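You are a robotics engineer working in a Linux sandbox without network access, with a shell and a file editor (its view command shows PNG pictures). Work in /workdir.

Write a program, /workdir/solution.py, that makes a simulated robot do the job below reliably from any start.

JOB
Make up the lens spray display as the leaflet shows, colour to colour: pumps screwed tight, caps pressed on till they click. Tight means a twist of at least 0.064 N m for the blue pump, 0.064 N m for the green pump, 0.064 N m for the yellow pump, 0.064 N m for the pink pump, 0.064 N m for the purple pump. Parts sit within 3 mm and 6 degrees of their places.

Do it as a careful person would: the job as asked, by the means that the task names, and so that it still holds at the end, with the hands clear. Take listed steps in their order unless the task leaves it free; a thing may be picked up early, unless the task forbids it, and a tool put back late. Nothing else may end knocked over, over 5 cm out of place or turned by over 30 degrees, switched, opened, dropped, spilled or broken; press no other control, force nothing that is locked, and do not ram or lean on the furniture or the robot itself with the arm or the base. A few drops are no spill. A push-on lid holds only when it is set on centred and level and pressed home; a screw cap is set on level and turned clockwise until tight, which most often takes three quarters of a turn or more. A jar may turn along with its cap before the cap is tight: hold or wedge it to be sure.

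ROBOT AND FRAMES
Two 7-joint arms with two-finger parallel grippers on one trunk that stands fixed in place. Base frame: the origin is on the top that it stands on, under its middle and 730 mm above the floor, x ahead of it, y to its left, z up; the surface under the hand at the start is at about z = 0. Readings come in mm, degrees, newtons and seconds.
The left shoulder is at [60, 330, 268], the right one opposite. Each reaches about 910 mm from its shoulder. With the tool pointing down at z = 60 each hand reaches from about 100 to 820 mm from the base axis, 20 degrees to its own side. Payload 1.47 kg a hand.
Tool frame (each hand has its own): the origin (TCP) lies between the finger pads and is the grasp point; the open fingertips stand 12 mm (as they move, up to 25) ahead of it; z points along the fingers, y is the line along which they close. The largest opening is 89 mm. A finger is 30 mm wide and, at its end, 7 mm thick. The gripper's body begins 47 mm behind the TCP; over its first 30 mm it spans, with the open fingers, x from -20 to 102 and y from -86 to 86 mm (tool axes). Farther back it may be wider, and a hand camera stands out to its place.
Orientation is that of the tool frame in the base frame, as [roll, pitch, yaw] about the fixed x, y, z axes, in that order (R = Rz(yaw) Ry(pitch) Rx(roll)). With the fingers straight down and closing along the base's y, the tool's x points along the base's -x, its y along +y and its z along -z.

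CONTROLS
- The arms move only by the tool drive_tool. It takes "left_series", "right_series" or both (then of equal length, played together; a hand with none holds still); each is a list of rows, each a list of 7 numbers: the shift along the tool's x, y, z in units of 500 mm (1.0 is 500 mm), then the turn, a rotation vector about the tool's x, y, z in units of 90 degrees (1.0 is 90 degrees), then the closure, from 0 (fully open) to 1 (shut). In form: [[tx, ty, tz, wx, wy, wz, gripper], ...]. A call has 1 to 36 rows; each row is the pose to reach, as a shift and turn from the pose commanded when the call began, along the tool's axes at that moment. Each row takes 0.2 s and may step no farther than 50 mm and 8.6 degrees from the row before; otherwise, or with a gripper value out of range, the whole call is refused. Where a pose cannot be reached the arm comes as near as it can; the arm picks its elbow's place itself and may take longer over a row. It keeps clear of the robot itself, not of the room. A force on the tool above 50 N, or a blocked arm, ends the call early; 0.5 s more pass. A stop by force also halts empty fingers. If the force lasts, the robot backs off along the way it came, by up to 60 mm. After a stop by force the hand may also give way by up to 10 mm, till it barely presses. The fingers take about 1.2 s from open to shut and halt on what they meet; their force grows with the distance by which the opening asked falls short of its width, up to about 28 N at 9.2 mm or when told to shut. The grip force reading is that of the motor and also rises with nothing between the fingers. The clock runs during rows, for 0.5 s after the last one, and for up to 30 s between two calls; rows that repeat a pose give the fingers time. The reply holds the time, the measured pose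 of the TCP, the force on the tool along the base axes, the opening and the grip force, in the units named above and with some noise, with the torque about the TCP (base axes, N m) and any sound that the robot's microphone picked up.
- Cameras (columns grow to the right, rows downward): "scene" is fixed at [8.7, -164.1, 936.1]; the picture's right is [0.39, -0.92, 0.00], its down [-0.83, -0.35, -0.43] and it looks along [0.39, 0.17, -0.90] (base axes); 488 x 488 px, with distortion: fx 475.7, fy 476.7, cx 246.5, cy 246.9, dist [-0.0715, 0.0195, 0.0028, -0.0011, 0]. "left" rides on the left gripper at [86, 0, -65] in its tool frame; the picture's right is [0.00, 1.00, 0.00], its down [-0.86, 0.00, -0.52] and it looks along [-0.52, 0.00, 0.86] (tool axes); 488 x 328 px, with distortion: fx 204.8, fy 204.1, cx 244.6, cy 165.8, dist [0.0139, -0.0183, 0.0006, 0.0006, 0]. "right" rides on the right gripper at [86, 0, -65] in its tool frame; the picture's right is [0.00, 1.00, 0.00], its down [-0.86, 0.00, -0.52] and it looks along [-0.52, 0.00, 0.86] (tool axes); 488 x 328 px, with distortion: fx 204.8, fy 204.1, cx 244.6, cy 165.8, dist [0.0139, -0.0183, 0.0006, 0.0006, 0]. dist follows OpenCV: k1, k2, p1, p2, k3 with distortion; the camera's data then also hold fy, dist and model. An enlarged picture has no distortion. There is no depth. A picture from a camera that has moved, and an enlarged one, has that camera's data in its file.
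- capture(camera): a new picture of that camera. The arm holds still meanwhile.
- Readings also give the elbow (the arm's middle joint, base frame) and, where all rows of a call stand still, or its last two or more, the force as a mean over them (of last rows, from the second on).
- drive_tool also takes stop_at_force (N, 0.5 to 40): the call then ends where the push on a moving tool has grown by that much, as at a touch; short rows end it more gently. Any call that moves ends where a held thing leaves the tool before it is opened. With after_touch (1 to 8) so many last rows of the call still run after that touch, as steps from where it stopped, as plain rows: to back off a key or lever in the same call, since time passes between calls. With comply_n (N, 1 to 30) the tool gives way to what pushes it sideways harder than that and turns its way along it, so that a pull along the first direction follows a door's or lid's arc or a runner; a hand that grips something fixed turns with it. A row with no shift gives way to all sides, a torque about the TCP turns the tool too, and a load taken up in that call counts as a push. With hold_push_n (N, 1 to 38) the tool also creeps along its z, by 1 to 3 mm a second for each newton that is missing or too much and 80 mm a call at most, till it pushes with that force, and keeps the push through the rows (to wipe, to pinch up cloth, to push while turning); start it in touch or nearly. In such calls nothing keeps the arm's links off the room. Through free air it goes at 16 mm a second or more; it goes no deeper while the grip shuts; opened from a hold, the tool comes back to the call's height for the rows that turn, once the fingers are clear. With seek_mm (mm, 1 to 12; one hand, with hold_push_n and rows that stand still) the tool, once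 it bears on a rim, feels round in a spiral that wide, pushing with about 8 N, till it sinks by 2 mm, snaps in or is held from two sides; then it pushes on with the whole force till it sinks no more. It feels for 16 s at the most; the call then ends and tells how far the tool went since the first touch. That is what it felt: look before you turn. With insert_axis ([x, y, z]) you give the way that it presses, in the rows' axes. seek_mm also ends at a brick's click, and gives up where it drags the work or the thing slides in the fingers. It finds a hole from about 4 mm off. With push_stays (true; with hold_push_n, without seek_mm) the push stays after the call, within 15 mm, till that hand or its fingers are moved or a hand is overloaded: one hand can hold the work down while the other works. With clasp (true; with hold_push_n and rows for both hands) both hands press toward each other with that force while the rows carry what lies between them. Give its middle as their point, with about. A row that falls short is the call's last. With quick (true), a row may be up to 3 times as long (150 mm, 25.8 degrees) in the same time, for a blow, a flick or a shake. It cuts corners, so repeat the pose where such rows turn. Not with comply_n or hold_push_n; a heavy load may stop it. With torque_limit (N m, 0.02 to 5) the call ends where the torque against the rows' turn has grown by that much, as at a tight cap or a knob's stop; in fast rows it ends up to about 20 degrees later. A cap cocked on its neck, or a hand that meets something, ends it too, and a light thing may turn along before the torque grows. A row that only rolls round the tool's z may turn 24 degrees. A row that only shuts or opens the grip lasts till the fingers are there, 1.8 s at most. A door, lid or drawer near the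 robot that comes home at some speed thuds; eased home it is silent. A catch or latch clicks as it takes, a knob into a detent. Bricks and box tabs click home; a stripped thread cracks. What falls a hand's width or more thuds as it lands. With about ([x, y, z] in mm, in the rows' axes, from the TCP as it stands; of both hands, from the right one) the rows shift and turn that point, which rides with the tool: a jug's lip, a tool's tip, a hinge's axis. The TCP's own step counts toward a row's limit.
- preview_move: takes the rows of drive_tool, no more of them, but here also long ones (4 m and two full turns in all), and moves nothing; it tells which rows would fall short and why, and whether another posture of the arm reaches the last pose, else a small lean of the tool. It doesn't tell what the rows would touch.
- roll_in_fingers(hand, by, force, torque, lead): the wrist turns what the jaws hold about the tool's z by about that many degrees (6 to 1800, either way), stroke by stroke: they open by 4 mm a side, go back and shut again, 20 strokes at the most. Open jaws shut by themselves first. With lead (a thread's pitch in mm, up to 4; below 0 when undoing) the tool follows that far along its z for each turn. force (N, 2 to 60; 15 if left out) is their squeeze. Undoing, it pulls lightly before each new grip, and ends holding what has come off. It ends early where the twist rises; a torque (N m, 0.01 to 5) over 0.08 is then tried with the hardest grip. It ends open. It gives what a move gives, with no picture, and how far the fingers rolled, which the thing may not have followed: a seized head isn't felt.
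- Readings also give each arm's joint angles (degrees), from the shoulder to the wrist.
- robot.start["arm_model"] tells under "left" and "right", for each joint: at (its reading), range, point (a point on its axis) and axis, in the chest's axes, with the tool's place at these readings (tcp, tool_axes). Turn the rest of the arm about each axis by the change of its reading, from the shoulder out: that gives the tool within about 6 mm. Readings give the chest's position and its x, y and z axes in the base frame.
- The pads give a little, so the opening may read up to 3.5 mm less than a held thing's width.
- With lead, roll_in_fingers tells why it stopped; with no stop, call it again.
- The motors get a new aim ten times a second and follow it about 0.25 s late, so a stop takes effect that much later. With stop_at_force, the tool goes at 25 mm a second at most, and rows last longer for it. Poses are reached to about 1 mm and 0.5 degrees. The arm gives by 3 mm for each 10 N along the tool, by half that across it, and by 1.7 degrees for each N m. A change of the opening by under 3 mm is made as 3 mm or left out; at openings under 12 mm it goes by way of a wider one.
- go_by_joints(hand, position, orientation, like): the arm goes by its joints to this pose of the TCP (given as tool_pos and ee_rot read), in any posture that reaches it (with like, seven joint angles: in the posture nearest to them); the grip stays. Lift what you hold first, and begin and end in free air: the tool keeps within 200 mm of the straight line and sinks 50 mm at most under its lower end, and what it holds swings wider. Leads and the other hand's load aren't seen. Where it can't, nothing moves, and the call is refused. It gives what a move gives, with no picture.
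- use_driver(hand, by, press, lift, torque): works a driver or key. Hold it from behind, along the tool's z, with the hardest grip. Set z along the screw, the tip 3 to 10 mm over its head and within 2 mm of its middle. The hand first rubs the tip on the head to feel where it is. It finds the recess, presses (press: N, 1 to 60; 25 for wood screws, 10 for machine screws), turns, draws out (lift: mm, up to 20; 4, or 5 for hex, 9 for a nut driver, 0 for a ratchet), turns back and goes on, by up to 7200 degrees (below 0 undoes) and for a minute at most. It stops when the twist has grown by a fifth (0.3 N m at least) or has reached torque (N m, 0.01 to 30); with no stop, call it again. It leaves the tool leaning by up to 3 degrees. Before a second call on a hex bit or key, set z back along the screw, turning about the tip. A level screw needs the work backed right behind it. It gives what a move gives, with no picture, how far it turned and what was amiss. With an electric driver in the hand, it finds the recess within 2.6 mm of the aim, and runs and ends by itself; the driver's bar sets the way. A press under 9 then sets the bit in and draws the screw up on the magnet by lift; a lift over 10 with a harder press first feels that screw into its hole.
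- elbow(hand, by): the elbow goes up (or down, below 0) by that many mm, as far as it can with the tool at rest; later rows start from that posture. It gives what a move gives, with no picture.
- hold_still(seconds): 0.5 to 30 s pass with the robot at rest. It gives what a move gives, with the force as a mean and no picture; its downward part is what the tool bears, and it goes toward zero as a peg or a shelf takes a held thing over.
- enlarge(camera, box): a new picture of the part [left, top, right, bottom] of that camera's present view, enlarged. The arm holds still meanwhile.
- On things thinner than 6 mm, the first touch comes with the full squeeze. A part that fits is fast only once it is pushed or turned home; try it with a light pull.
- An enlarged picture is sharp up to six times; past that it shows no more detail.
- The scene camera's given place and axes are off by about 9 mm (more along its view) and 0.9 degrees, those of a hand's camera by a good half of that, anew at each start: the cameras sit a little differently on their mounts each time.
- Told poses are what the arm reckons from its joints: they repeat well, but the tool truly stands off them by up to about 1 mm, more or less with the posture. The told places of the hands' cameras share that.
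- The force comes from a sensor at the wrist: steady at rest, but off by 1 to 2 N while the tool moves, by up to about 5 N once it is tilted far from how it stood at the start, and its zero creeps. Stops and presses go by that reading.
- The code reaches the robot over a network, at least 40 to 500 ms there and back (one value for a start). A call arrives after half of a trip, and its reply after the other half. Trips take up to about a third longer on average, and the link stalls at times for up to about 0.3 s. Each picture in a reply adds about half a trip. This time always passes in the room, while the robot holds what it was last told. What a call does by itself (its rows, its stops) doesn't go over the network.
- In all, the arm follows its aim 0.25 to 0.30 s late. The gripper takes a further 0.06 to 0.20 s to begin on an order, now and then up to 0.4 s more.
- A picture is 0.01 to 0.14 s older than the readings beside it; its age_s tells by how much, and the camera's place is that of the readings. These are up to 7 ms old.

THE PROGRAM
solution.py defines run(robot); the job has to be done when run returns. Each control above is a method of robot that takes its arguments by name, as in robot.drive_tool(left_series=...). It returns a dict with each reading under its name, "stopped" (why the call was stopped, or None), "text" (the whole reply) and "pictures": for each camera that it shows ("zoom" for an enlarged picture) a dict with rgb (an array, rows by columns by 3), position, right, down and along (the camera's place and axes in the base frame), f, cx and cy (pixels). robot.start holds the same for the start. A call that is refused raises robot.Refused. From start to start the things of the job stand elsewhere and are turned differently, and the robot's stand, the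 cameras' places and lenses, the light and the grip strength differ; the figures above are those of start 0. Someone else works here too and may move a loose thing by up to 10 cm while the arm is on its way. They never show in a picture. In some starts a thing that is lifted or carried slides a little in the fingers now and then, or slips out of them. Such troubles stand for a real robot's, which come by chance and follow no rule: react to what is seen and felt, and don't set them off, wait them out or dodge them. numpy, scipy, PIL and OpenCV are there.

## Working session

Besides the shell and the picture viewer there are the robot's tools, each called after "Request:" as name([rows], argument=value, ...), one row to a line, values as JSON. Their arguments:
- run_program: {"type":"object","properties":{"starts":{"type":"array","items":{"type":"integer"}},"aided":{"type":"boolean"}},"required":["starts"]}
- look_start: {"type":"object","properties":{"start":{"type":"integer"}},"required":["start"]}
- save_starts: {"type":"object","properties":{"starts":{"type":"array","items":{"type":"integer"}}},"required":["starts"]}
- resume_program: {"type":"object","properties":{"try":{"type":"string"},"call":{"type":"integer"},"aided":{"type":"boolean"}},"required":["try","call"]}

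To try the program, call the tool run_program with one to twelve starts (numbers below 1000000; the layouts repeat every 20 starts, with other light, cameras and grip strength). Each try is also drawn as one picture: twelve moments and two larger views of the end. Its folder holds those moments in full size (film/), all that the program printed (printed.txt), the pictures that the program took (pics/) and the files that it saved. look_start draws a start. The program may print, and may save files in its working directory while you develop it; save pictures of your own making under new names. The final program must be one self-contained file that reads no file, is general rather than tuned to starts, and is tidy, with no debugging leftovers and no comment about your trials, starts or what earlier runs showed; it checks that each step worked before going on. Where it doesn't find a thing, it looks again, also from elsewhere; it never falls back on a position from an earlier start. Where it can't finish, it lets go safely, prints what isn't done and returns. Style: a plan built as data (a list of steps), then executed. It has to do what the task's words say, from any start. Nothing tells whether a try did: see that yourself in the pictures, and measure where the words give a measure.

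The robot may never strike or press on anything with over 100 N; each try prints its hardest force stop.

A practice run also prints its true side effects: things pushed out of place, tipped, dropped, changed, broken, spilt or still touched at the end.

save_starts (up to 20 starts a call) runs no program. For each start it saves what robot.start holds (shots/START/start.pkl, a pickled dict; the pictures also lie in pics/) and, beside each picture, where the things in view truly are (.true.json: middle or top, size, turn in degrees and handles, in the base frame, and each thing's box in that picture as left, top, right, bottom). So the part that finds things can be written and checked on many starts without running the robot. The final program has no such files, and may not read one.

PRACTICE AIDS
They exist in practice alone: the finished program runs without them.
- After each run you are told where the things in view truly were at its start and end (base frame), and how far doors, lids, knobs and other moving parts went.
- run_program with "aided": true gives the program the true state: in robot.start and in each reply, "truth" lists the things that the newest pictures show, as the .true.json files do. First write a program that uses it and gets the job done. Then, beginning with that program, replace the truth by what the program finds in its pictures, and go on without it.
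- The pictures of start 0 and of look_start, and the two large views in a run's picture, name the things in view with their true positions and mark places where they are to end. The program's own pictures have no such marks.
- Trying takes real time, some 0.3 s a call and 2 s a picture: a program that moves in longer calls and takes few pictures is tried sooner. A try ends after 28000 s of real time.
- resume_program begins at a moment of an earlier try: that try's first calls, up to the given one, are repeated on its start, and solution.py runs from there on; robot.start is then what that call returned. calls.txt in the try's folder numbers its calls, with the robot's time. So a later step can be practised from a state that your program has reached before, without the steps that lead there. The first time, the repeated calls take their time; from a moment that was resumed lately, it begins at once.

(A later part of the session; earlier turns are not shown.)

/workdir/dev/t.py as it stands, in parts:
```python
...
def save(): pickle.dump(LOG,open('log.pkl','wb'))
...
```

Request:
run_program(starts=[640001,640002,640003,640005,640006,640007,640008,640011,640012,640013,640015,640016])

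```text
start 640001: the program ran to its end; ended at 1094 s after 548 calls; force stops 0; side effects: none; picture: runs/051_start640001/film.png
truly, at the start (base frame, mm): counter block middle [380.0, 20.0, 14.0], turned -90.0 degrees; blue bottle middle [191.0, 122.0, 39.0], turned -5.0 degrees; green bottle middle [530.0, 355.0, 39.0], turned -2.0 degrees; yellow bottle middle [462.0, 190.0, 39.0], turned 77.0 degrees; pink bottle middle [304.0, 272.0, 39.0], turned -84.0 degrees; purple bottle middle [129.0, 251.0, 39.0], turned 7.0 degrees; header card middle [363.0, -199.0, 83.0], turned -1.0 degrees; blue pump middle [421.0, 277.0, 12.0], turned -13.0 degrees; blue cap middle [189.0, 42.0, 12.0], turned -174.0 degrees; green pump middle [474.0, -274.0, 12.0], turned 160.0 degrees; green cap middle [458.0, -37.0, 12.0], turned 167.0 degrees; yellow pump middle [457.0, -93.0, 12.0], turned 63.0 degrees; yellow cap middle [379.0, -136.0, 12.0], turned -88.0 degrees; pink pump middle [283.0, -49.0, 12.0], turned -96.0 degrees; pink cap middle [306.0, 111.0, 12.0], turned -148.0 degrees; purple pump middle [252.0, -131.0, 12.0], turned 161.0 degrees
truly, at the end (base frame, mm): counter block middle [380.0, 20.0, 14.0], turned -90.0 degrees; blue bottle middle [368.0, 120.0, 47.0], turned -89.0 degrees; green bottle middle [368.0, 70.0, 47.0], turned -89.0 degrees; yellow bottle middle [368.0, 19.0, 47.0], turned -90.0 degrees; pink bottle middle [368.0, -30.0, 47.0], turned -180.0 degrees; purple bottle middle [368.0, -80.0, 47.0], turned 180.0 degrees; header card middle [408.0, 20.0, 88.0], turned -90.0 degrees; blue pump middle [368.0, 120.0, 67.0], turned 106.0 degrees; blue cap middle [368.0, 120.0, 102.0], turned -14.0 degrees; green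 pump middle [368.0, 70.0, 67.0], turned -167.0 degrees; green cap middle [368.0, 70.0, 102.0], turned 166.0 degrees; yellow pump middle [368.0, 19.0, 67.0], turned 135.0 degrees; yellow cap middle [368.0, 19.0, 102.0], turned 52.0 degrees; pink pump middle [368.0, -30.0, 67.0], turned 179.0 degrees; pink cap middle [368.0, -30.0, 102.0], turned -75.0 degrees; purple pump middle [368.0, -80.0, 67.0], turned 154.0 degrees
The display is made up.

start 640002: the program ran to its end; ended at 977 s after 481 calls; force stops 0; side effects: none; picture: runs/051_start640002/film.png
truly, at the start (base frame, mm): counter block middle [330.0, -30.0, 14.0], turned -90.0 degrees; blue bottle middle [401.0, 178.0, 39.0], turned 44.0 degrees; green bottle middle [108.0, 142.0, 39.0], turned -178.0 degrees; yellow bottle middle [348.0, 221.0, 39.0], turned -76.0 degrees; pink bottle middle [445.0, 262.0, 39.0], turned 110.0 degrees; purple bottle middle [246.0, 195.0, 39.0], turned -147.0 degrees; header card middle [330.0, -253.0, 83.0], turned 0.0 degrees; blue pump middle [156.0, 211.0, 12.0], turned -24.0 degrees; blue cap middle [436.0, -311.0, 12.0], turned 51.0 degrees; green pump middle [171.0, -241.0, 12.0], turned 77.0 degrees; green cap middle [281.0, -195.0, 12.0], turned 25.0 degrees; yellow pump middle [234.0, -15.0, 12.0], turned 3.0 degrees; yellow cap middle [243.0, 59.0, 12.0], turned -6.0 degrees; pink pump middle [410.0, 94.0, 12.0], turned -69.0 degrees; pink cap middle [154.0, -59.0, 12.0], turned 90.0 degrees; purple pump middle [106.0, -30.0, 12.0], turned -89.0 degrees
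truly, at the end (base frame, mm): counter block middle [330.0, -30.0, 14.0], turned -90.0 degrees; blue bottle middle [318.0, 70.0, 47.0], turned -89.0 degrees; green bottle middle [318.0, 20.0, 47.0], turned -179.0 degrees; yellow bottle middle [318.0, -30.0, 47.0], turned -179.0 degrees; pink bottle middle [317.0, -80.0, 47.0], turned 1.0 degrees; purple bottle middle [318.0, -130.0, 47.0], turned -91.0 degrees; header card middle [357.0, -30.0, 88.0], turned 90.0 degrees; blue pump middle [318.0, 70.0, 67.0], turned 46.0 degrees; blue cap middle [318.0, 70.0, 102.0], turned -166.0 degrees; green pump middle [318.0, 20.0, 67.0], turned -44.0 degrees; green cap middle [318.0, 20.0, 102.0], turned 30.0 degrees; yellow pump middle [318.0, -30.0, 67.0], turned -158.0 degrees; yellow cap middle [318.0, -30.0, 102.0], turned -180.0 degrees; pink pump middle [317.0, -80.0, 67.0], turned 179.0 degrees; pink cap middle [317.0, -80.0, 102.0], turned 153.0 degrees; purple pump middle [318.0, -130.0, 67.0], turned 179.0 degrees
The display is made up.

start 640003: the program ran to its end; ended at 1036 s after 553 calls; force stops 0; side effects: none; picture: runs/051_start640003/film.png
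truly, at the start (base frame, mm): counter block middle [330.0, 20.0, 14.0], turned -90.0 degrees; blue bottle middle [387.0, 279.0, 39.0], turned 5.0 degrees; green bottle middle [115.0, 129.0, 39.0], turned 51.0 degrees; yellow bottle middle [364.0, 226.0, 39.0], turned -116.0 degrees; pink bottle middle [147.0, 270.0, 39.0], turned 3.0 degrees; purple bottle middle [218.0, 225.0, 39.0], turned -178.0 degrees; header card middle [336.0, -229.0, 83.0], turned 5.0 degrees; blue pump middle [135.0, 1.0, 12.0], turned 93.0 degrees; blue cap middle [397.0, 86.0, 12.0], turned 85.0 degrees; green pump middle [191.0, -3.0, 12.0], turned 120.0 degrees; green cap middle [190.0, 69.0, 12.0], turned -118.0 degrees; yellow pump middle [468.0, 229.0, 12.0], turned -86.0 degrees; yellow cap middle [259.0, -25.0, 12.0], turned -135.0 degrees; pink pump middle [213.0, 132.0, 12.0], turned -26.0 degrees; pink cap middle [80.0, -135.0, 12.0], turned 27.0 degrees; purple pump middle [411.0, -128.0, 12.0], turned -84.0 degrees
truly, at the end (base frame, mm): counter block middle [330.0, 20.0, 14.0], turned -90.0 degrees; blue bottle middle [318.0, 120.0, 47.0], turned -89.0 degrees; green bottle middle [318.0, 70.0, 47.0], turned 91.0 degrees; yellow bottle middle [318.0, 20.0, 47.0], turned -179.0 degrees; pink bottle middle [318.0, -30.0, 47.0], turned 1.0 degrees; purple bottle middle [318.0, -80.0, 47.0], turned -90.0 degrees; header card middle [357.0, 20.0, 88.0], turned 90.0 degrees; blue pump middle [318.0, 120.0, 67.0], turned -24.0 degrees; blue cap middle [318.0, 120.0, 102.0], turned 74.0 degrees; green pump middle [318.0, 70.0, 67.0], turned 29.0 degrees; green cap middle [318.0, 70.0, 102.0], turned -112.0 degrees; yellow pump middle [318.0, 20.0, 67.0], turned 106.0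 degrees; yellow cap middle [318.0, 20.0, 102.0], turned 83.0 degrees; pink pump middle [318.0, -30.0, 67.0], turned -150.0 degrees; pink cap middle [318.0, -30.0, 102.0], turned -31.0 degrees; purple pump middle [318.0, -80.0, 67.0], turned -164.0 degrees
The display is made up.

start 640005: the program ran to its end; ended at 931 s after 473 calls; force stops 0; side effects: none; picture: runs/051_start640005/film.png
truly, at the start (base frame, mm): counter block middle [380.0, 20.0, 14.0], turned -90.0 degrees; blue bottle middle [399.0, 271.0, 39.0], turned 64.0 degrees; green bottle middle [323.0, 291.0, 39.0], turned 85.0 degrees; yellow bottle middle [296.0, 82.0, 39.0], turned -170.0 degrees; pink bottle middle [260.0, 280.0, 39.0], turned -81.0 degrees; purple bottle middle [480.0, 207.0, 39.0], turned -59.0 degrees; header card middle [343.0, -235.0, 83.0], turned -31.0 degrees; blue pump middle [468.0, 12.0, 12.0], turned -88.0 degrees; blue cap middle [189.0, 48.0, 12.0], turned 18.0 degrees; green pump middle [258.0, -11.0, 12.0], turned -36.0 degrees; green cap middle [189.0, -86.0, 12.0], turned -73.0 degrees; yellow pump middle [492.0, 279.0, 12.0], turned -158.0 degrees; yellow cap middle [165.0, 100.0, 12.0], turned 13.0 degrees; pink pump middle [371.0, 212.0, 12.0], turned -20.0 degrees; pink cap middle [448.0, 131.0, 12.0], turned 65.0 degrees; purple pump middle [269.0, 158.0, 12.0], turned 138.0 degrees
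truly, at the end (base frame, mm): counter block middle [380.0, 18.0, 14.0], turned -90.0 degrees; blue bottle middle [367.0, 118.0, 47.0], turned -88.0 degrees; green bottle middle [367.0, 68.0, 47.0], turned 1.0 degrees; yellow bottle middle [368.0, 18.0, 47.0], turned 91.0 degrees; pink bottle middle [368.0, -32.0, 47.0], turned 2.0 degrees; purple bottle middle [369.0, -82.0, 47.0], turned -89.0 degrees; header card middle [407.0, 20.0, 88.0], turned -89.0 degrees; blue pump middle [367.0, 118.0, 67.0], turned -179.0 degrees; blue cap middle [367.0, 118.0, 102.0], turned 36.0 degrees; green pump middle [367.0, 68.0, 67.0], turned 95.0 degrees; green cap middle [367.0, 68.0, 102.0], turned -4.0 degrees; yellow pump middle [368.0, 18.0, 67.0], turned -154.0 degrees; yellow cap middle [368.0, 18.0, 102.0], turned 83.0 degrees; pink pump middle [368.0, -32.0, 67.0], turned -163.0 degrees; pink cap middle [368.0, -32.0, 102.0], turned -151.0 degrees; purple pump middle [369.0, -82.0, 67.0], turned -179.0 degrees
The display is made up.

start 640006: the program ran to its end; ended at 1051 s after 521 calls; force stops 0; side effects: none; picture: runs/051_start640006/film.png
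truly, at the start (base frame, mm): counter block middle [287.0, 33.0, 14.0], turned -82.0 degrees; blue bottle middle [102.0, 81.0, 39.0], turned -53.0 degrees; green bottle middle [165.0, 146.0, 39.0], turned -54.0 degrees; yellow bottle middle [392.0, 145.0, 39.0], turned -7.0 degrees; pink bottle middle [458.0, 324.0, 39.0], turned -140.0 degrees; purple bottle middle [233.0, 244.0, 39.0], turned 4.0 degrees; header card middle [315.0, -243.0, 83.0], turned 2.0 degrees; blue pump middle [494.0, 201.0, 12.0], turned 97.0 degrees; blue cap middle [384.0, 90.0, 12.0], turned 137.0 degrees; green pump middle [497.0, 114.0, 11.0], turned -20.0 degrees; green cap middle [178.0, -63.0, 12.0], turned 90.0 degrees; yellow pump middle [177.0, 67.0, 12.0], turned -130.0 degrees; yellow cap middle [440.0, -176.0, 12.0], turned -112.0 degrees; pink pump middle [417.0, 213.0, 12.0], turned 24.0 degrees; pink cap middle [90.0, -14.0, 12.0], turned 38.0 degrees; purple pump middle [464.0, -138.0, 11.0], turned -82.0 degrees
truly, at the end (base frame, mm): counter block middle [287.0, 32.0, 14.0], turned -82.0 degrees; blue bottle middle [262.0, 130.0, 47.0], turned -171.0 degrees; green bottle middle [268.0, 80.0, 47.0], turned 98.0 degrees; yellow bottle middle [275.0, 31.0, 47.0], turned -82.0 degrees; pink bottle middle [282.0, -19.0, 47.0], turned 98.0 degrees; purple bottle middle [289.0, -69.0, 47.0], turned -82.0 degrees; header card middle [314.0, 36.0, 88.0], turned 98.0 degrees; blue pump middle [262.0, 130.0, 67.0], turned 55.0 degrees; blue cap middle [262.0, 130.0, 102.0], turned 6.0 degrees; green pump middle [268.0, 80.0, 67.0], turned 54.0 degrees; green cap middle [268.0, 80.0, 102.0], turned 0.0 degrees; yellow pump middle [275.0, 31.0, 67.0], turned 55.0 degrees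; yellow cap middle [275.0, 31.0, 102.0], turned -168.0 degrees; pink pump middle [282.0, -19.0, 67.0], turned -37.0 degrees; pink cap middle [282.0, -19.0, 102.0], turned 74.0 degrees; purple pump middle [289.0, -69.0, 67.0], turned -6.0 degrees
The display is made up.

start 640007: the program ran to its end; ended at 971 s after 484 calls; force stops 0; side effects: none; picture: runs/051_start640007/film.png
truly, at the start (base frame, mm): counter block middle [348.0, -13.0, 14.0], turned -99.0 degrees; blue bottle middle [327.0, 263.0, 39.0], turned 31.0 degrees; green bottle middle [247.0, 228.0, 39.0], turned 174.0 degrees; yellow bottle middle [253.0, 113.0, 39.0], turned 8.0 degrees; pink bottle middle [524.0, 270.0, 39.0], turned 47.0 degrees; purple bottle middle [444.0, 312.0, 39.0], turned -160.0 degrees; header card middle [355.0, -192.0, 83.0], turned 2.0 degrees; blue pump middle [352.0, -284.0, 12.0], turned -171.0 degrees; blue cap middle [510.0, -158.0, 12.0], turned 151.0 degrees; green pump middle [454.0, 50.0, 12.0], turned -117.0 degrees; green cap middle [171.0, -116.0, 12.0], turned -96.0 degrees; yellow pump middle [227.0, -63.0, 12.0], turned 17.0 degrees; yellow cap middle [133.0, 136.0, 12.0], turned -140.0 degrees; pink pump middle [568.0, -167.0, 12.0], turned -93.0 degrees; pink cap middle [186.0, 123.0, 12.0], turned 52.0 degrees; purple pump middle [401.0, 194.0, 12.0], turned 164.0 degrees
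truly, at the end (base frame, mm): counter block middle [348.0, -13.0, 14.0], turned -99.0 degrees; blue bottle middle [351.0, 88.0, 47.0], turned -98.0 degrees; green bottle middle [344.0, 39.0, 47.0], turned 81.0 degrees; yellow bottle middle [336.0, -11.0, 47.0], turned -97.0 degrees; pink bottle middle [329.0, -61.0, 47.0], turned -9.0 degrees; purple bottle middle [321.0, -110.0, 47.0], turned -99.0 degrees; header card middle [375.0, -16.0, 88.0], turned 81.0 degrees; blue pump middle [351.0, 88.0, 67.0], turned 111.0 degrees; blue cap middle [351.0, 88.0, 102.0], turned -173.0 degrees; green pump middle [344.0, 39.0, 67.0], turned 81.0 degrees; green cap middle [344.0, 39.0, 102.0], turned 10.0 degrees; yellow pump middle [336.0, -11.0, 67.0], turned 142.0 degrees; yellow cap middle [336.0, -11.0, 102.0], turned 24.0 degrees; pink pump middle [329.0, -61.0, 67.0], turned -143.0 degrees; pink cap middle [329.0, -61.0, 102.0], turned 19.0 degrees; purple pump middle [321.0, -110.0, 67.0], turned 142.0 degrees
The display is made up.

start 640008: the program ran to its end; ended at 986 s after 537 calls; force stops 0; side effects: none; picture: runs/051_start640008/film.png
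truly, at the start (base frame, mm): counter block middle [336.0, -18.0, 14.0], turned 80.0 degrees; blue bottle middle [277.0, 159.0, 39.0], turned -56.0 degrees; green bottle middle [216.0, 45.0, 39.0], turned -68.0 degrees; yellow bottle middle [425.0, 292.0, 39.0], turned 169.0 degrees; pink bottle middle [179.0, 168.0, 39.0], turned 11.0 degrees; purple bottle middle [395.0, 192.0, 39.0], turned 155.0 degrees; header card middle [345.0, -217.0, 83.0], turned -2.0 degrees; blue pump middle [479.0, 26.0, 49.0], turned -74.0 degrees; blue cap middle [442.0, 74.0, 12.0], turned -125.0 degrees; green pump middle [222.0, -33.0, 12.0], turned -58.0 degrees; green cap middle [91.0, 186.0, 12.0], turned -6.0 degrees; yellow pump middle [441.0, -82.0, 12.0], turned -34.0 degrees; yellow cap middle [479.0, -161.0, 12.0], turned -22.0 degrees; pink pump middle [325.0, 276.0, 12.0], turned 155.0 degrees; pink cap middle [111.0, 27.0, 12.0], turned -170.0 degrees; purple pump middle [496.0, 232.0, 12.0], turned 136.0 degrees
truly, at the end (base frame, mm): counter block middle [336.0, -17.0, 14.0], turned 79.0 degrees; blue bottle middle [329.0, -117.0, 47.0], turned -10.0 degrees; green bottle middle [339.0, -68.0, 47.0], turned 79.0 degrees; yellow bottle middle [348.0, -19.0, 47.0], turned -101.0 degrees; pink bottle middle [358.0, 30.0, 47.0], turned 170.0 degrees; purple bottle middle [368.0, 79.0, 47.0], turned 170.0 degrees; header card middle [310.0, -12.0, 88.0], turned 79.0 degrees; blue pump middle [329.0, -117.0, 67.0], turned 47.0 degrees; blue cap middle [329.0, -117.0, 102.0], turned -159.0 degrees; green pump middle [339.0, -68.0, 67.0], turned -27.0 degrees; green cap middle [339.0, -68.0, 102.0], turned 8.0 degrees; yellow pump middle [348.0, -19.0, 67.0],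 turned -27.0 degrees; yellow cap middle [348.0, -19.0, 102.0], turned -155.0 degrees; pink pump middle [358.0, 30.0, 67.0], turned 166.0 degrees; pink cap middle [358.0, 30.0, 102.0], turned 167.0 degrees; purple pump middle [368.0, 79.0, 67.0], turned -54.0 degrees
The display is made up.

start 640011: the program ran to its end; ended at 1103 s after 605 calls; force stops 0; side effects: none; picture: runs/051_start640011/film.png
truly, at the start (base frame, mm): counter block middle [300.0, 57.0, 14.0], turned -91.0 degrees; blue bottle middle [256.0, 294.0, 39.0], turned -61.0 degrees; green bottle middle [170.0, -27.0, 39.0], turned 71.0 degrees; yellow bottle middle [394.0, 297.0, 39.0], turned 97.0 degrees; pink bottle middle [46.0, 238.0, 39.0], turned -43.0 degrees; purple bottle middle [88.0, 160.0, 39.0], turned -178.0 degrees; header card middle [336.0, -217.0, 83.0], turned 0.0 degrees; blue pump middle [337.0, -128.0, 12.0], turned -84.0 degrees; blue cap middle [227.0, 241.0, 12.0], turned 121.0 degrees; green pump middle [379.0, -306.0, 12.0], turned -56.0 degrees; green cap middle [211.0, -111.0, 12.0], turned 176.0 degrees; yellow pump middle [152.0, 103.0, 12.0], turned 17.0 degrees; yellow cap middle [307.0, 268.0, 12.0], turned 26.0 degrees; pink pump middle [141.0, 235.0, 12.0], turned -171.0 degrees; pink cap middle [224.0, -4.0, 12.0], turned 1.0 degrees; purple pump middle [411.0, 176.0, 12.0], turned -19.0 degrees
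truly, at the end (base frame, mm): counter block middle [301.0, 56.0, 14.0], turned -91.0 degrees; blue bottle middle [291.0, 156.0, 47.0], turned -90.0 degrees; green bottle middle [290.0, 106.0, 47.0], turned -90.0 degrees; yellow bottle middle [289.0, 56.0, 47.0], turned 89.0 degrees; pink bottle middle [288.0, 6.0, 47.0], turned -91.0 degrees; purple bottle middle [287.0, -44.0, 47.0], turned 90.0 degrees; header card middle [328.0, 56.0, 88.0], turned 89.0 degrees; blue pump middle [291.0, 156.0, 67.0], turned -151.0 degrees; blue cap middle [291.0, 156.0, 102.0], turned -30.0 degrees; green pump middle [290.0, 106.0, 67.0], turned 135.0 degrees; green cap middle [290.0, 106.0, 102.0], turned 69.0 degrees; yellow pump middle [289.0, 56.0, 67.0], turned -151.0 degrees; yellow cap middle [289.0, 56.0, 102.0], turned -8.0 degrees; pink pump middle [288.0, 6.0, 67.0], turned -180.0 degrees; pink cap middle [288.0, 6.0, 102.0], turned 0.0 degrees; purple pump middle [287.0, -44.0, 67.0], turned -80.0 degrees
The display is made up.

start 640012: the program ran to its end; ended at 1098 s after 529 calls; force stops 0; side effects: none; picture: runs/051_start640012/film.png
truly, at the start (base frame, mm): counter block middle [413.0, -85.0, 14.0], turned -89.0 degrees; blue bottle middle [384.0, 135.0, 39.0], turned 97.0 degrees; green bottle middle [302.0, 109.0, 39.0], turned 82.0 degrees; yellow bottle middle [476.0, 235.0, 39.0], turned -10.0 degrees; pink bottle middle [323.0, 34.0, 39.0], turned -87.0 degrees; purple bottle middle [193.0, 215.0, 39.0], turned -27.0 degrees; header card middle [272.0, -308.0, 83.0], turned -3.0 degrees; blue pump middle [511.0, -280.0, 12.0], turned 162.0 degrees; blue cap middle [159.0, -140.0, 12.0], turned 162.0 degrees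; green pump middle [555.0, 77.0, 12.0], turned -123.0 degrees; green cap middle [478.0, 154.0, 12.0], turned -14.0 degrees; yellow pump middle [294.0, -152.0, 12.0], turned -125.0 degrees; yellow cap middle [223.0, 64.0, 12.0], turned 129.0 degrees; pink cap middle [238.0, -56.0, 12.0], turned -131.0 degrees; purple pump middle [176.0, 38.0, 12.0], turned 114.0 degrees; purple cap middle [232.0, 163.0, 12.0], turned 92.0 degrees
truly, at the end (base frame, mm): counter block middle [413.0, -85.0, 14.0], turned -89.0 degrees; blue bottle middle [400.0, 15.0, 47.0], turned 2.0 degrees; green bottle middle [401.0, -36.0, 47.0], turned 1.0 degrees; yellow bottle middle [401.0, -86.0, 47.0], turned 1.0 degrees; pink bottle middle [401.0, -135.0, 47.0], turned -89.0 degrees; purple bottle middle [402.0, -185.0, 47.0], turned -179.0 degrees; header card middle [439.0, -84.0, 88.0], turned -89.0 degrees; blue pump middle [400.0, 15.0, 67.0], turned 106.0 degrees; blue cap middle [400.0, 15.0, 102.0], turned 136.0 degrees; green pump middle [401.0, -36.0, 67.0], turned 138.0 degrees; green cap middle [401.0, -36.0, 102.0], turned 64.0 degrees; yellow pump middle [401.0, -86.0, 67.0], turned 150.0 degrees; yellow cap middle [401.0, -86.0, 102.0], turned 110.0 degrees; pink pump middle [401.0, -135.0, 67.0], turned 167.0 degrees; pink cap middle [401.0, -135.0, 102.0], turned 131.0 degrees; purple pump middle [402.0, -185.0, 67.0], turned 166.0 degrees
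The display is made up.

start 640013: the program ran to its end; ended at 859 s after 456 calls; force stops 0; side effects: none; picture: runs/051_start640013/film.png
truly, at the start (base frame, mm): counter block middle [402.0, 15.0, 14.0], turned -93.0 degrees; blue bottle middle [324.0, 267.0, 39.0], turned 134.0 degrees; green bottle middle [502.0, 201.0, 39.0], turned -10.0 degrees; yellow bottle middle [166.0, 160.0, 39.0], turned 122.0 degrees; pink bottle middle [267.0, 261.0, 39.0], turned 161.0 degrees; purple bottle middle [498.0, 300.0, 39.0], turned -147.0 degrees; header card middle [396.0, -205.0, 83.0], turned -18.0 degrees; blue pump middle [316.0, -51.0, 12.0], turned -104.0 degrees; blue cap middle [294.0, 55.0, 12.0], turned 161.0 degrees; green pump middle [425.0, 217.0, 12.0], turned 109.0 degrees; green cap middle [240.0, -221.0, 12.0], turned 130.0 degrees; yellow pump middle [189.0, 52.0, 12.0], turned -40.0 degrees; yellow cap middle [262.0, 5.0, 12.0], turned 71.0 degrees; pink pump middle [339.0, 207.0, 12.0], turned -51.0 degrees; pink cap middle [233.0, -115.0, 12.0], turned 152.0 degrees; purple pump middle [143.0, -83.0, 12.0], turned 15.0 degrees
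truly, at the end (base frame, mm): counter block middle [402.0, 15.0, 14.0], turned -93.0 degrees; blue bottle middle [396.0, 116.0, 47.0], turned -2.0 degrees; green bottle middle [394.0, 66.0, 47.0], turned 177.0 degrees; yellow bottle middle [391.0, 16.0, 47.0], turned -93.0 degrees; pink bottle middle [388.0, -34.0, 47.0], turned 87.0 degrees; purple bottle middle [385.0, -84.0, 47.0], turned 177.0 degrees; header card middle [429.0, 15.0, 88.0], turned -93.0 degrees; blue pump middle [396.0, 116.0, 67.0], turned 57.0 degrees; blue cap middle [396.0, 116.0, 102.0], turned 0.0 degrees; green pump middle [394.0, 66.0, 67.0], turned -48.0 degrees; green cap middle [394.0, 66.0, 102.0], turned 172.0 degrees; yellow pump middle [391.0, 16.0, 67.0], turned -48.0 degrees; yellow cap middle [391.0, 16.0, 102.0], turned 147.0 degrees; pink pump middle [388.0, -34.0, 67.0], turned 178.0 degrees; pink cap middle [388.0, -34.0, 102.0], turned 157.0 degrees; purple pump middle [385.0, -84.0, 67.0], turned -48.0 degrees
The display is made up.

start 640015: the program ran to its end; ended at 1022 s after 493 calls; force stops 0; side effects: none; picture: runs/051_start640015/film.png
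truly, at the start (base frame, mm): counter block middle [384.0, -121.0, 14.0], turned -88.0 degrees; blue bottle middle [311.0, 146.0, 39.0], turned -130.0 degrees; green bottle middle [267.0, 244.0, 39.0], turned 72.0 degrees; yellow bottle middle [125.0, 190.0, 39.0], turned -13.0 degrees; pink bottle middle [278.0, 32.0, 39.0], turned 154.0 degrees; purple bottle middle [145.0, 63.0, 39.0], turned 10.0 degrees; header card middle [437.0, -303.0, 83.0], turned 0.0 degrees; blue pump middle [303.0, 100.0, 12.0], turned 0.0 degrees; blue cap middle [127.0, -24.0, 12.0], turned 31.0 degrees; green pump middle [262.0, -99.0, 12.0], turned -98.0 degrees; green cap middle [309.0, -20.0, 12.0], turned -157.0 degrees; yellow pump middle [536.0, -126.0, 49.0], turned 57.0 degrees; yellow cap middle [249.0, -175.0, 12.0], turned 153.0 degrees; pink pump middle [213.0, 164.0, 12.0], turned 145.0 degrees; pink cap middle [460.0, -244.0, 12.0], turned 24.0 degrees; purple pump middle [458.0, 35.0, 12.0], turned 91.0 degrees
truly, at the end (base frame, mm): counter block middle [384.0, -121.0, 14.0], turned -88.0 degrees; blue bottle middle [369.0, -22.0, 47.0], turned 92.0 degrees; green bottle middle [370.0, -72.0, 47.0], turned -88.0 degrees; yellow bottle middle [372.0, -121.0, 47.0], turned -178.0 degrees; pink bottle middle [374.0, -171.0, 47.0], turned 1.0 degrees; purple bottle middle [375.0, -221.0, 47.0], turned 2.0 degrees; header card middle [409.0, -119.0, 88.0], turned -88.0 degrees; blue pump middle [369.0, -22.0, 67.0], turned 137.0 degrees; blue cap middle [369.0, -22.0, 102.0], turned -152.0 degrees; green pump middle [370.0, -72.0, 67.0], turned -180.0 degrees; green cap middle [370.0, -72.0, 102.0], turned -129.0 degrees; yellow pump middle [372.0, -121.0,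 67.0], turned -10.0 degrees; yellow cap middle [372.0, -121.0, 102.0], turned -68.0 degrees; pink pump middle [374.0, -171.0, 67.0], turned 167.0 degrees; pink cap middle [374.0, -171.0, 102.0], turned -147.0 degrees; purple pump middle [375.0, -221.0, 67.0], turned 151.0 degrees
The display is made up.

start 640016: the program ran to its end; ended at 994 s after 507 calls; force stops 0; side effects: none; picture: runs/051_start640016/film.png
truly, at the start (base frame, mm): counter block middle [331.0, 2.0, 14.0], turned -91.0 degrees; blue bottle middle [382.0, 208.0, 39.0], turned 159.0 degrees; green bottle middle [220.0, -44.0, 39.0], turned -46.0 degrees; yellow bottle middle [317.0, 201.0, 39.0], turned 35.0 degrees; pink bottle middle [140.0, -32.0, 39.0], turned -172.0 degrees; purple bottle middle [202.0, 314.0, 39.0], turned -50.0 degrees; header card middle [399.0, -230.0, 83.0], turned -9.0 degrees; blue pump middle [454.0, 219.0, 12.0], turned 71.0 degrees; blue cap middle [112.0, 39.0, 12.0], turned 106.0 degrees; green pump middle [221.0, -196.0, 12.0], turned -22.0 degrees; green cap middle [256.0, 60.0, 12.0], turned -86.0 degrees; yellow pump middle [207.0, 37.0, 12.0], turned 101.0 degrees; yellow cap middle [199.0, -107.0, 12.0], turned -154.0 degrees; pink pump middle [408.0, -36.0, 12.0], turned 83.0 degrees; pink cap middle [209.0, 264.0, 12.0], turned -34.0 degrees; purple pump middle [235.0, 200.0, 12.0], turned -14.0 degrees
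truly, at the end (base frame, mm): counter block middle [331.0, 1.0, 14.0], turned -92.0 degrees; blue bottle middle [322.0, 102.0, 47.0], turned -1.0 degrees; green bottle middle [320.0, 51.0, 47.0], turned 179.0 degrees; yellow bottle middle [319.0, 2.0, 47.0], turned -90.0 degrees; pink bottle middle [318.0, -49.0, 47.0], turned 89.0 degrees; purple bottle middle [317.0, -99.0, 47.0], turned -2.0 degrees; header card middle [358.0, 1.0, 88.0], turned -91.0 degrees; blue pump middle [322.0, 102.0, 67.0], turned 89.0 degrees; blue cap middle [322.0, 102.0, 102.0], turned 179.0 degrees; green pump middle [320.0, 51.0, 67.0], turned -170.0 degrees; green cap middle [320.0, 51.0, 102.0], turned 138.0 degrees; yellow pump middle [319.0, 2.0, 67.0], turned 164.0 degrees; yellow cap middle [319.0, 2.0, 102.0], turned -149.0 degrees; pink pump middle [318.0, -49.0, 67.0], turned 178.0 degrees; pink cap middle [318.0, -49.0, 102.0], turned 102.0 degrees; purple pump middle [317.0, -99.0, 67.0], turned 43.0 degrees
The display is made up.
```

```bash
cd /workdir; ls runs/051_start640015; ls runs/051_start640015/film; cat runs/051_start640015/printed.txt | head; cat src/i_steps.py
```

```text
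calls.txt
film
film.png
pics
printed.txt
solution.py
00_0s.png
01_33s.png
02_98s.png
03_134s.png
04_174s.png
05_244s.png
06_312s.png
07_440s.png
08_548s.png
09_682s.png
10_939s.png
11_1022s.png
The display is made up.


# ---------------------------------------------------------------- the steps

TIGHT_TWIST = 0.11      # N m
SCREW_OPENING = 32.0
SCREW_HOLDS = 36.0, 30.5    # the TCP's first and least height over the shoulder
CARD_ASIDES = (0, 0), (0, 0), (0, 0.8), (0, -0.8), (1, 0), (-1.5, 0), (0, 1.5), (0, -1.5)
CARD_OPENING = 36.0
CARD_PLAY = 7.0


def survey(bench, *_):
    """Looks the table over with both hands, sets the cameras right and finds everything."""
    for hand in bench.hands:
        if hand.height < 310:
            hand.rise(320 - hand.height)
    bench.park(bench.hands[1])
    views = [view for more in bench.tour() for view in more]
    bench.move(bench.block, calibrate(views))
    for thing in (bench.holder, bench.card):
        score, pose = bench.find(thing, views)
        if score < LIKELY:
            raise Trouble(f"the {thing} is not found")
        thing.pose, thing.lost = pose, False
    bench.stand.pose = flat(*bench.card.pose[:2, 3], heading(bench.card.pose[:, 0]))
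    leaflets = find_leaflets(views)
    if not leaflets:
        raise Trouble("the leaflet is not found")
    bench.fixtures = MAST + PEDESTALS + [solid for pose in leaflets for solid in Thing("leaflet").solids(pose)]
    bench.fixtures = bench.fixtures + find_clutter(views, bench.solids(), leaflets)
    bench.surveyed = True
    for part in bench.parts.values():
        bench.refind(part, views)


def clear_round_block(bench, *_):
    """Lays aside the parts that the fingers can get at now, but could not once the display stands."""
    seated = [solid for part in bench.parts.values() for solid in part.solids(bench.block.pose @ seat_of(part))]
    for part in bench.parts.values():
        if part.kind != "bottle" and not part.lost and norm(part.pose[:3, 3] - bench.block.pose[:3, 3]) < 220:
            others = bench.solids(bench.holder, *bench.parts.values())
            if not len(pick_costs(others + seated, part, AMPLE_GAP)[0]):
                lay_aside(bench, part, AMPLE_GAP)


def place(bench, part, insist):
    """Fetches a part and lowers it into its seat; gives the hand, which still holds it, its pose and what was heard."""
    hand = fetch(bench, part, spins(part, bench.block.pose @ seat_of(part)), insist)
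    return hand, *insert(bench, hand)


def seat_bottle(bench, bottle, insist):
    hand, pose, _ = place(bench, bottle, insist)
    let_go(bench, hand, pose)
    bench.put_on_block(bottle)
    views = bench.look(hand, apply(bottle.pose, bottle.corners))
    if not is_seated(bench, views, sight_block(bench, hand, views), bottle):
        bench.take_off_block(bottle)
        raise Trouble(f"the {bottle} does not sit in its pocket")


def fit_pump(bench, pump, insist):
    if bench.parts["bottle", pump.colour] not in bench.done:
        raise Trouble("its bottle is not in its pocket")
    if not pump.base:
        hand, pose, _ = place(bench, pump, insist)
        let_go(bench, hand, pose)
        bench.put_on_block(pump)
    screw(bench, pump)


def screwing_stroke(bench, pump):
    """A hand, its posture over the pump and the turn that it has room for from there."""
    low = bench.block.pose @ POCKETS[pump.colour] @ shift(z=SHOULDER + SCREW_HOLDS[1] - 1)
    options = []
    for hand in bench.nearer_first(low):
        space, arm = bench.space(hand, SCREW_OPENING, pump), hand.arm
        clockwise = np.sign(arm.axes[6] @ arm.tool_upright[:3, 2])
        for posture in [p for yaw in (0, 180) for p in space.postures(down_to(low @ aim(yaw)), hand.joints)[:1]]:
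            postures = np.tile(posture, (65, 1))
            postures[:, 6] = clockwise * np.arange(-160, 161, 5)
            free = (space.hand_gap(shift(z=-HOVER) @ arm.tool(postures)) > 3) & (space.link_gap(postures) > 0)
            runs = np.flatnonzero(np.diff(np.r_[0, free, 0])).reshape(-1, 2)
            options += [(5.0 * (end - first - 1), hand, postures[first]) for first, end in runs]
        if max([angle for angle, *_ in options], default=0) >= 120:
            break
    angle, hand, posture = max(options, key=lambda option: option[0], default=(0, None, None))
    if angle < 30:
        raise Trouble(f"there is no room to turn the {pump}")
    return hand, posture, angle


def stands_down(bench, hand, pump):
    """Whether the collar of a pump between the open fingers is seen to be down on its bottle."""
    views = bench.look(hand, apply(pump.pose, pump.corners))
    score, height = offset_from(bench, views, sight_block(bench, hand, views), pump)
    return score > UNLIKELY and height < 2.5


def screw(bench, pump):
    """Turns a pump that stands on its bottle clockwise till it is down and twice holds the twist asked."""
    hand, posture, stroke = screwing_stroke(bench, pump)
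    hand.grip(SCREW_OPENING)
    bench.travel(hand, [posture])
    yaw, before, home = heading(hand.pose[:, 0]) + 180, bench.block.pose, POCKETS[pump.colour] @ shift(z=SHOULDER)
    foot = (sight_block(bench, hand, bench.look(hand, apply(pump.pose, pump.corners))) @ home)[:3, 3]
    if differ(before, bench.block.pose, 10, 5):
        raise Trouble("the block is not where it was")
    pump.pose = bench.block.pose @ home
    hold, turned, stops = SCREW_HOLDS[0], 0.0, 0
    while turned < 1500 and stops < 4:
        start = shift(*foot + (0, 0, hold)) @ aim(yaw)
        expect_free(hand.line(shift(z=max(0, hand.height - start[2, 3])) @ start, start, stop_at_force=5))
        hand.grip(0)
        if not fills(pump, hand):
            hand.grip(SCREW_OPENING)
            bench.take_off_block(pump)
            raise Trouble(f"the {pump} is not on its bottle")
        wrist = hand.joints[6]
        angle, pace = (min(stroke, 60), 6) if stops else (stroke, 12)
        stopped = hand.roll(angle, pace, hold_push_n=4, torque_limit=TIGHT_TWIST)["stopped"]
        angle, hold = abs(hand.joints[6] - wrist), max(SCREW_HOLDS[1], hand.height - foot[2])
        hand.grip(SCREW_OPENING)
        if stopped and "torque" not in stopped:
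            raise Trouble(stopped)
        turned, stops = turned + angle, (stops * (angle < 45) + 1) * bool(stopped)
        if stops > 1 and (turned > 640 or stands_down(bench, hand, pump)):
            return expect_free(hand.rise(HOVER))
        hand.roll(-angle, 24)
    raise Trouble(f"the {pump} does not come down tight")


def press_cap(bench, cap, insist):
    """Presses a cap on till it clicks. From then on it is never taken again, as that would lift its bottle."""
    if bench.parts["pump", cap.colour] not in bench.done:
        raise Trouble("its pump is not screwed on")
    hand, pose, heard = place(bench, cap, insist)
    for force in (10, 14, 20):
        if "snap" not in heard:
            heard += hand.rise(-10, pace=1, stop_at_force=force)["text"]
    if "snap" not in heard:
        raise Trouble(f"the {cap} does not click")
    bench.put_on_block(cap)
    bench.done.add(cap)
    let_go(bench, hand, pose)


def put_holder_back(bench, *_):
    home = bench.holder_home
    if home is not None and differ(home, bench.holder.pose, 5, 3) and not slide_holder(bench, home):
        raise Trouble("no hand can get at the holder")


def square_card(hand, pose):
    """Presses the card's edge on the block's top at this pose. That levels it in the fingers and tells how
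    high it hangs in them."""
    end = pose @ hand.grasp
    hand.line(shift(z=max(0, hand.height - end[2, 3])) @ end, shift(z=25) @ end, stop_at_force=4)
    stopped = hand.line(shift(z=-26) @ end, pace=2, stop_at_force=10)["stopped"]
    check_load(hand)
    if not stopped or hand.height > end[2, 3] + 25:
        raise Trouble("the card does not come down on the block")
    hand.grasp = shift(z=hand.height - end[2, 3]) @ hand.grasp


def sight_card(hand, view):
    """Notes where the card's corner is seen to be."""
    guesses = [hand.load_pose @ shift(x, y) for x, y in product(np.arange(-26, 26, 0.5), np.arange(-3, 3.1, 0.5))]
    score, pose = match([view], card_corner(), guesses, (1, 1, 0, 0, 0, 0), give=0.7)
    if score > SURE:
        hand.grasp = inverse(pose) @ hand.pose


def enter_slot(bench, hand):
    """Leads the card into the slot, the corner that the camera sees first; gives its pose there."""
    def tipped(pose, height):
        return pose @ shift(100, 0, height) @ turn(y=2.5) @ shift(-100) @ hand.grasp

    if hand.grasp[0, 0] < 0:
        hand.grasp = turn(z=180) @ hand.grasp
    goal = hang_over_seat(bench, hand)
    for aside in CARD_ASIDES:
        square_card(hand, bench.block.pose @ shift(0, -9, SLOT_DEPTH) @ goal)
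        hand.line(shift(z=10) @ hand.pose, tipped(bench.block.pose @ goal, SLOT_DEPTH + 7), pace=8)
        views = bench.look(hand, apply(hand.load_pose, np.c_[oblong(64, 64, 100), np.zeros(4)]))
        sight_card(hand, views[1])
        pose = sight_block(bench, hand, views) @ goal @ shift(*aside)
        floor = pose @ hand.grasp
        entry = tipped(pose, SLOT_DEPTH + 5), tipped(pose, SLOT_DEPTH - 4)
        if not hand.line(*entry, pace=1, stop_at_force=2.5)["stopped"]:
            hand.line(tipped(pose, 8), shift(z=3) @ floor, shift(z=-5) @ floor, pace=2.5, stop_at_force=3.5)
        check_load(hand)
        if hand.height < floor[2, 3] + 3:
            return bench.block.pose @ goal
        hand.rise(floor[2, 3] + SLOT_DEPTH + 25 - hand.height, pace=8)
    raise Trouble("the card does not go into the slot")


def leave_upright(hand):
    """The slot has play, so the fingers open only a little and leave the card balanced on its edge."""
    hand.grip(CARD_PLAY)
    for height, pace in ((1, 0.2), (35, 4), (HOVER - 36, 30)):
        expect_free(hand.rise(height, pace=pace))


def slot_card(bench, card, insist):
    hand = fetch(bench, card, spins(card, bench.block.pose @ SLOT), insist)
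    bench.move(card, enter_slot(bench, hand))
    bench.put_on_block(card)
    hand.load = None
    leave_upright(hand)


def right_card(bench, _, again):
    """Looks from above whether the card stands upright in the slot, and sets it so if it leans."""
    card = bench.card
    way = card.base and best_way(bench, card, card.pose[None], LEAST_GAP)
    if not way:
        raise Trouble("the card is not in the slot")
    hand = way.hand
    bench.travel(hand, reaching(bench, hand, card, card.pose @ way.grasp))
    for _ in range(3):
        hand.grip(CARD_OPENING)
        views = bench.look(hand, apply(card.pose, card.corners))
        sight_block(bench, hand, views)
        guesses = [card.pose @ turn(x=angle) for angle in np.arange(-5, 5.1, 0.25)]
        score, pose = match(views, CARD_TOP, guesses, (0, 0, 0, 2, 0, 0.3), give=1.2)
        if score > UNLIKELY and lean(pose) < (1.3 if again else 0.7):
            return
        expect_free(hand.line(*down_to(card.pose @ way.grasp), stop_at_force=4))
        hand.grip(0)
        leave_upright(hand)
    raise Trouble("the card does not stand upright")


def inspect(bench, *_):
    """Looks at the display from in front, to see that all is still where it was put."""
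    block = bench.block.pose
    for hand, aside in product(bench.nearer_first(block), (0, 80, -80)):
        eye = lookout(*apply(block, (aside, -190, 350)), heading(block[:, 1]), 10)
        postures = bench.space(hand, FULL_OPENING).postures([eye], hand.joints)
        if len(postures) and not hand.load:
            hand.grip(FULL_OPENING)
            bench.travel(hand, postures)
            views = bench.look(hand, apply(block @ SLOT, bench.card.corners * (1.2, 30, 1)))
            seen = sight_block(bench, hand, views)
            for part in bench.riders(bench.block):
                if part.kind in ("cap", "card") and not is_seated(bench, views, seen, part):
                    raise Trouble(f"the {part} is not seen in its place")
            return
    raise Trouble("no hand gets in front of the display")


def withdraw(bench, *_):
    for hand in bench.hands:
        if hand.load:
            unload(bench, hand)
        bench.park(hand)
```

View /workdir/runs/051_start640015/film.png

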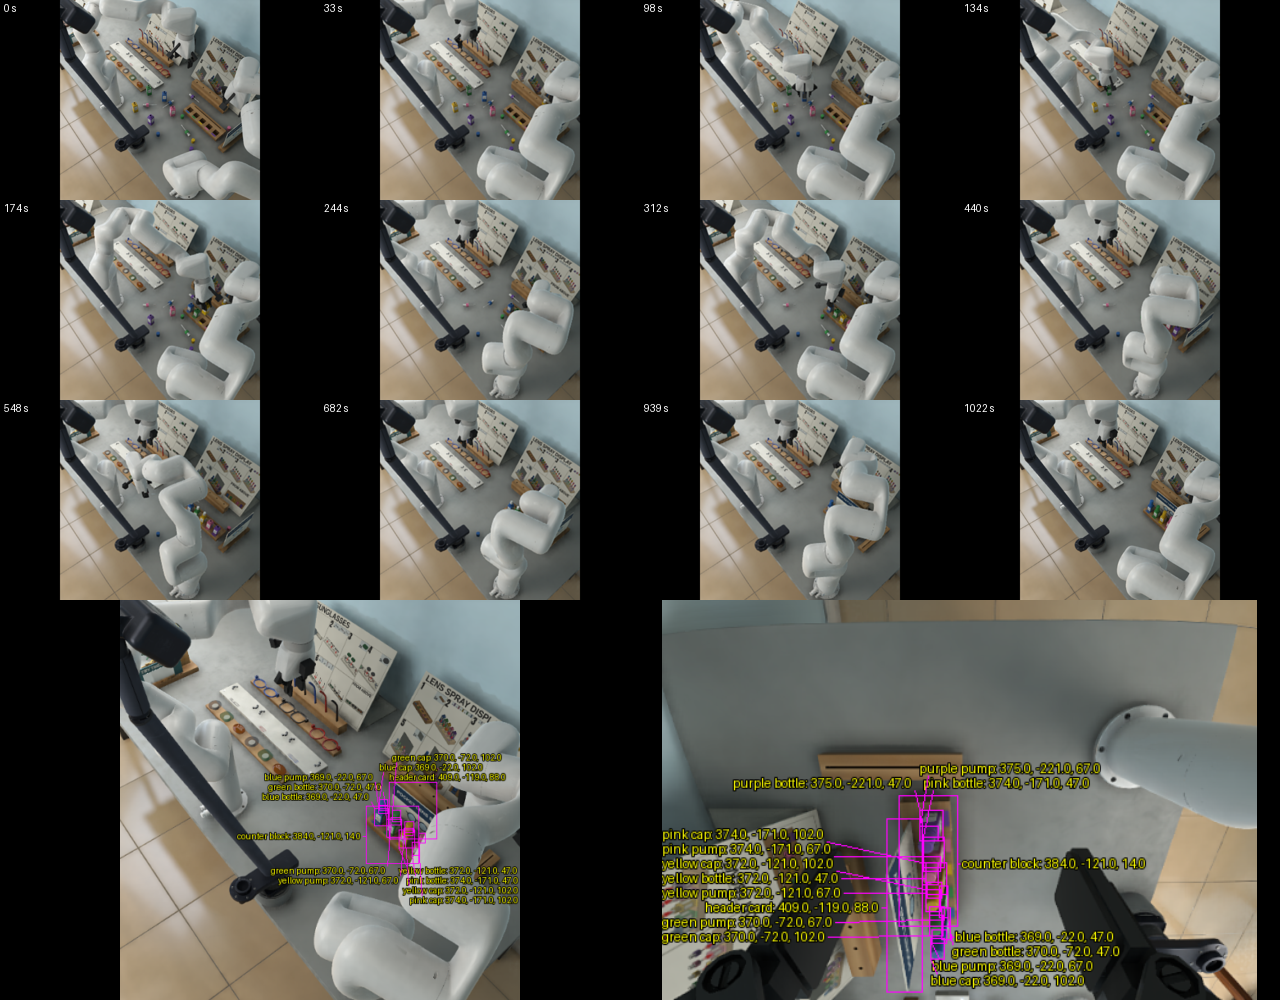

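```bash
cd /workdir; tail -62 runs/051_start640015/calls.txt | cut -c1-260; cat dev/rep.py | head -80
```

```text
428 904.4 s go_by_joints
429 906.1 s go_by_joints
430 906.3 s capture
431 907.0 s capture
432 907.5 s enlarge
433 911.5 s drive_tool
434 915.6 s drive_tool
435 917.1 s drive_tool
436 917.4 s capture
437 917.9 s enlarge
438 922.2 s drive_tool
439 925.3 s drive_tool
440 926.8 s drive_tool
441 928.8 s drive_tool
442 931.4 s drive_tool
443 932.7 s drive_tool
444 937.2 s go_by_joints
445 938.8 s drive_tool
446 939.0 s capture
447 939.4 s enlarge
448 945.3 s drive_tool
449 947.1 s drive_tool
450 948.6 s drive_tool
451 950.4 s drive_tool
452 953.0 s drive_tool
453 954.4 s drive_tool
454 955.9 s drive_tool
455 956.2 s capture
456 956.6 s enlarge
457 962.5 s drive_tool
458 964.3 s drive_tool
459 965.8 s drive_tool
460 967.8 s drive_tool
461 970.4 s drive_tool
462 971.8 s drive_tool
463 973.3 s drive_tool
464 973.6 s capture
465 974.0 s enlarge
466 980.0 s drive_tool
467 981.8 s drive_tool
468 983.2 s drive_tool
469 985.0 s drive_tool
470 987.6 s drive_tool
471 989.0 s drive_tool
472 990.0 s go_by_joints
473 991.6 s drive_tool
474 991.9 s capture
475 992.3 s enlarge
476 998.2 s drive_tool
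477 1000.0 s drive_tool
478 1001.5 s drive_tool
479 1003.2 s drive_tool
480 1005.8 s drive_tool
481 1007.2 s drive_tool
482 1008.7 s drive_tool
483 1009.0 s capture
484 1009.4 s enlarge
485 1012.1 s drive_tool
486 1014.6 s go_by_joints
487 1014.8 s capture
488 1015.3 s enlarge
489 1022.1 s go_by_joints
"""views of a traced run (rgb from the PNGs), cameras calibrated as in the run"""
exec(open('/workdir/dev/off.py').read())
import os
def runlog(d):
    L=pickle.load(open(f'/workdir/runs/{d}/log.pkl','rb'))
    return L
def view_at(d,L,i,H):
    """i: call number (1-based)"""
    a,k,r=L[i];last=next(L[j][2] for j in range(i,-1,-1) if not isinstance(L[j][2],str) and 'left_tool_pos' in L[j][2])
    h=H[k['camera']];h.set(last);name,p=list(r['pictures'].items())[0]
    allf=sorted([f for f in glob.glob(f'/workdir/runs/{d}/pics/*.png') if not os.path.basename(f).startswith('000')],key=lambda f:int(os.path.basename(f).split('_')[0]))
    n=sum(len(x[2].get('pictures',{})) for x in L[1:i] if not isinstance(x[2],str))
    fs=[allf[n]];assert fs[0].endswith(name+'.png'),(fs,name)
    p=dict(p,rgb=np.array(Image.open(fs[0]).convert('RGB')))
    v=View(p,h,NO_ARM);v.box=k.get('box');v.i=i;v.truth={t['name']:t for t in r.get('truth',[])};return v
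def shots(L): return [i for i,(a,k,r) in enumerate(L) if a in('capture','enlarge') and not isinstance(r,str) and k['camera']!='scene']
def opened(d):
    L=runlog(d);H={n:FH(n) for n in HANDS};c=f'/tmp/cal_{d}.pkl'
    if os.path.exists(c):
        m,blk=pickle.load(open(c,'rb'))
        for n in H: H[n].mount,H[n].cast=m[n]
    else:
        V=[view_at(d,L,i,H) for i in shots(L)[:24]]
        blk=calibrate(V);pickle.dump(({n:(H[n].mount,H[n].cast) for n in H},blk),open(c,'wb'))
    return L,H,blk
```

```bash
cd /workdir; ls runs/051_start640015/pics/*.png | sed 's/.*\///' | sort -n | tail -16; python3 - <<'E'
import glob,os
from PIL import Image
fs=sorted(glob.glob('/workdir/runs/051_start640015/pics/*.png'),key=lambda f:int(os.path.basename(f).split('_')[0]))[-12:]
ims=[Image.open(f).convert('RGB') for f in fs]
print([i.size for i in ims])
z=[i for f,i in zip(fs,ims) if 'zoom' in f]
W=Image.new('RGB',(1500,1000))
for k,i in enumerate(z):
    i=i.copy();i.thumbnail((500,500));W.paste(i,(500*(k%3),500*(k//3)))
W.save('/tmp/m.png')
E
for r in runs/05[01]_*; do echo -n "$r "; tail -70 $r/calls.txt | awk '{print $4}' | tr '\n' ' ' | grep -o "capture enlarge drive_tool drive_tool drive_tool drive_tool drive_tool drive_tool" | wc -l; done; grep -n "CARD_TOP\|SLOT" src/d_models.py
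```

```text
482_left.png
483_zoom.png
487_right.png
488_zoom.png
498_right.png
499_zoom.png
507_right.png
508_zoom.png
516_right.png
517_zoom.png
527_right.png
528_zoom.png
536_right.png
537_zoom.png
540_right.png
541_zoom.png
[(488, 328), (488, 327), (488, 328), (488, 327), (488, 328), (488, 327), (488, 328), (488, 327), (488, 328), (488, 327), (488, 328), (488, 327)]
runs/050_start310000 1
runs/050_start310001 2
runs/050_start310003 1
runs/050_start310004 2
runs/050_start310006 2
runs/050_start310009 2
runs/050_start310011 3
runs/050_start310012 3
runs/050_start310014 2
runs/050_start310017 1
runs/050_start310018 2
runs/050_start310019 1
runs/051_start640001 2
runs/051_start640002 2
runs/051_start640003 5
runs/051_start640005 2
runs/051_start640006 3
runs/051_start640007 1
runs/051_start640008 1
runs/051_start640011 2
runs/051_start640012 3
runs/051_start640013 2
runs/051_start640015 5
runs/051_start640016 3
15:SLOT_DEPTH = 20.0
19:SLOT = shift(0, 27, 8)
53:CARD_TOP = mark(oblong(200, 3), CARD_HEIGHT, "white", 8)
62:                 mark(oblong(203, 4.4, *SLOT[:2, 3]), BLOCK_HEIGHT, "dark", 8)]
75:        parts = [face, face.moved(turn(z=180)), CARD_TOP]
```

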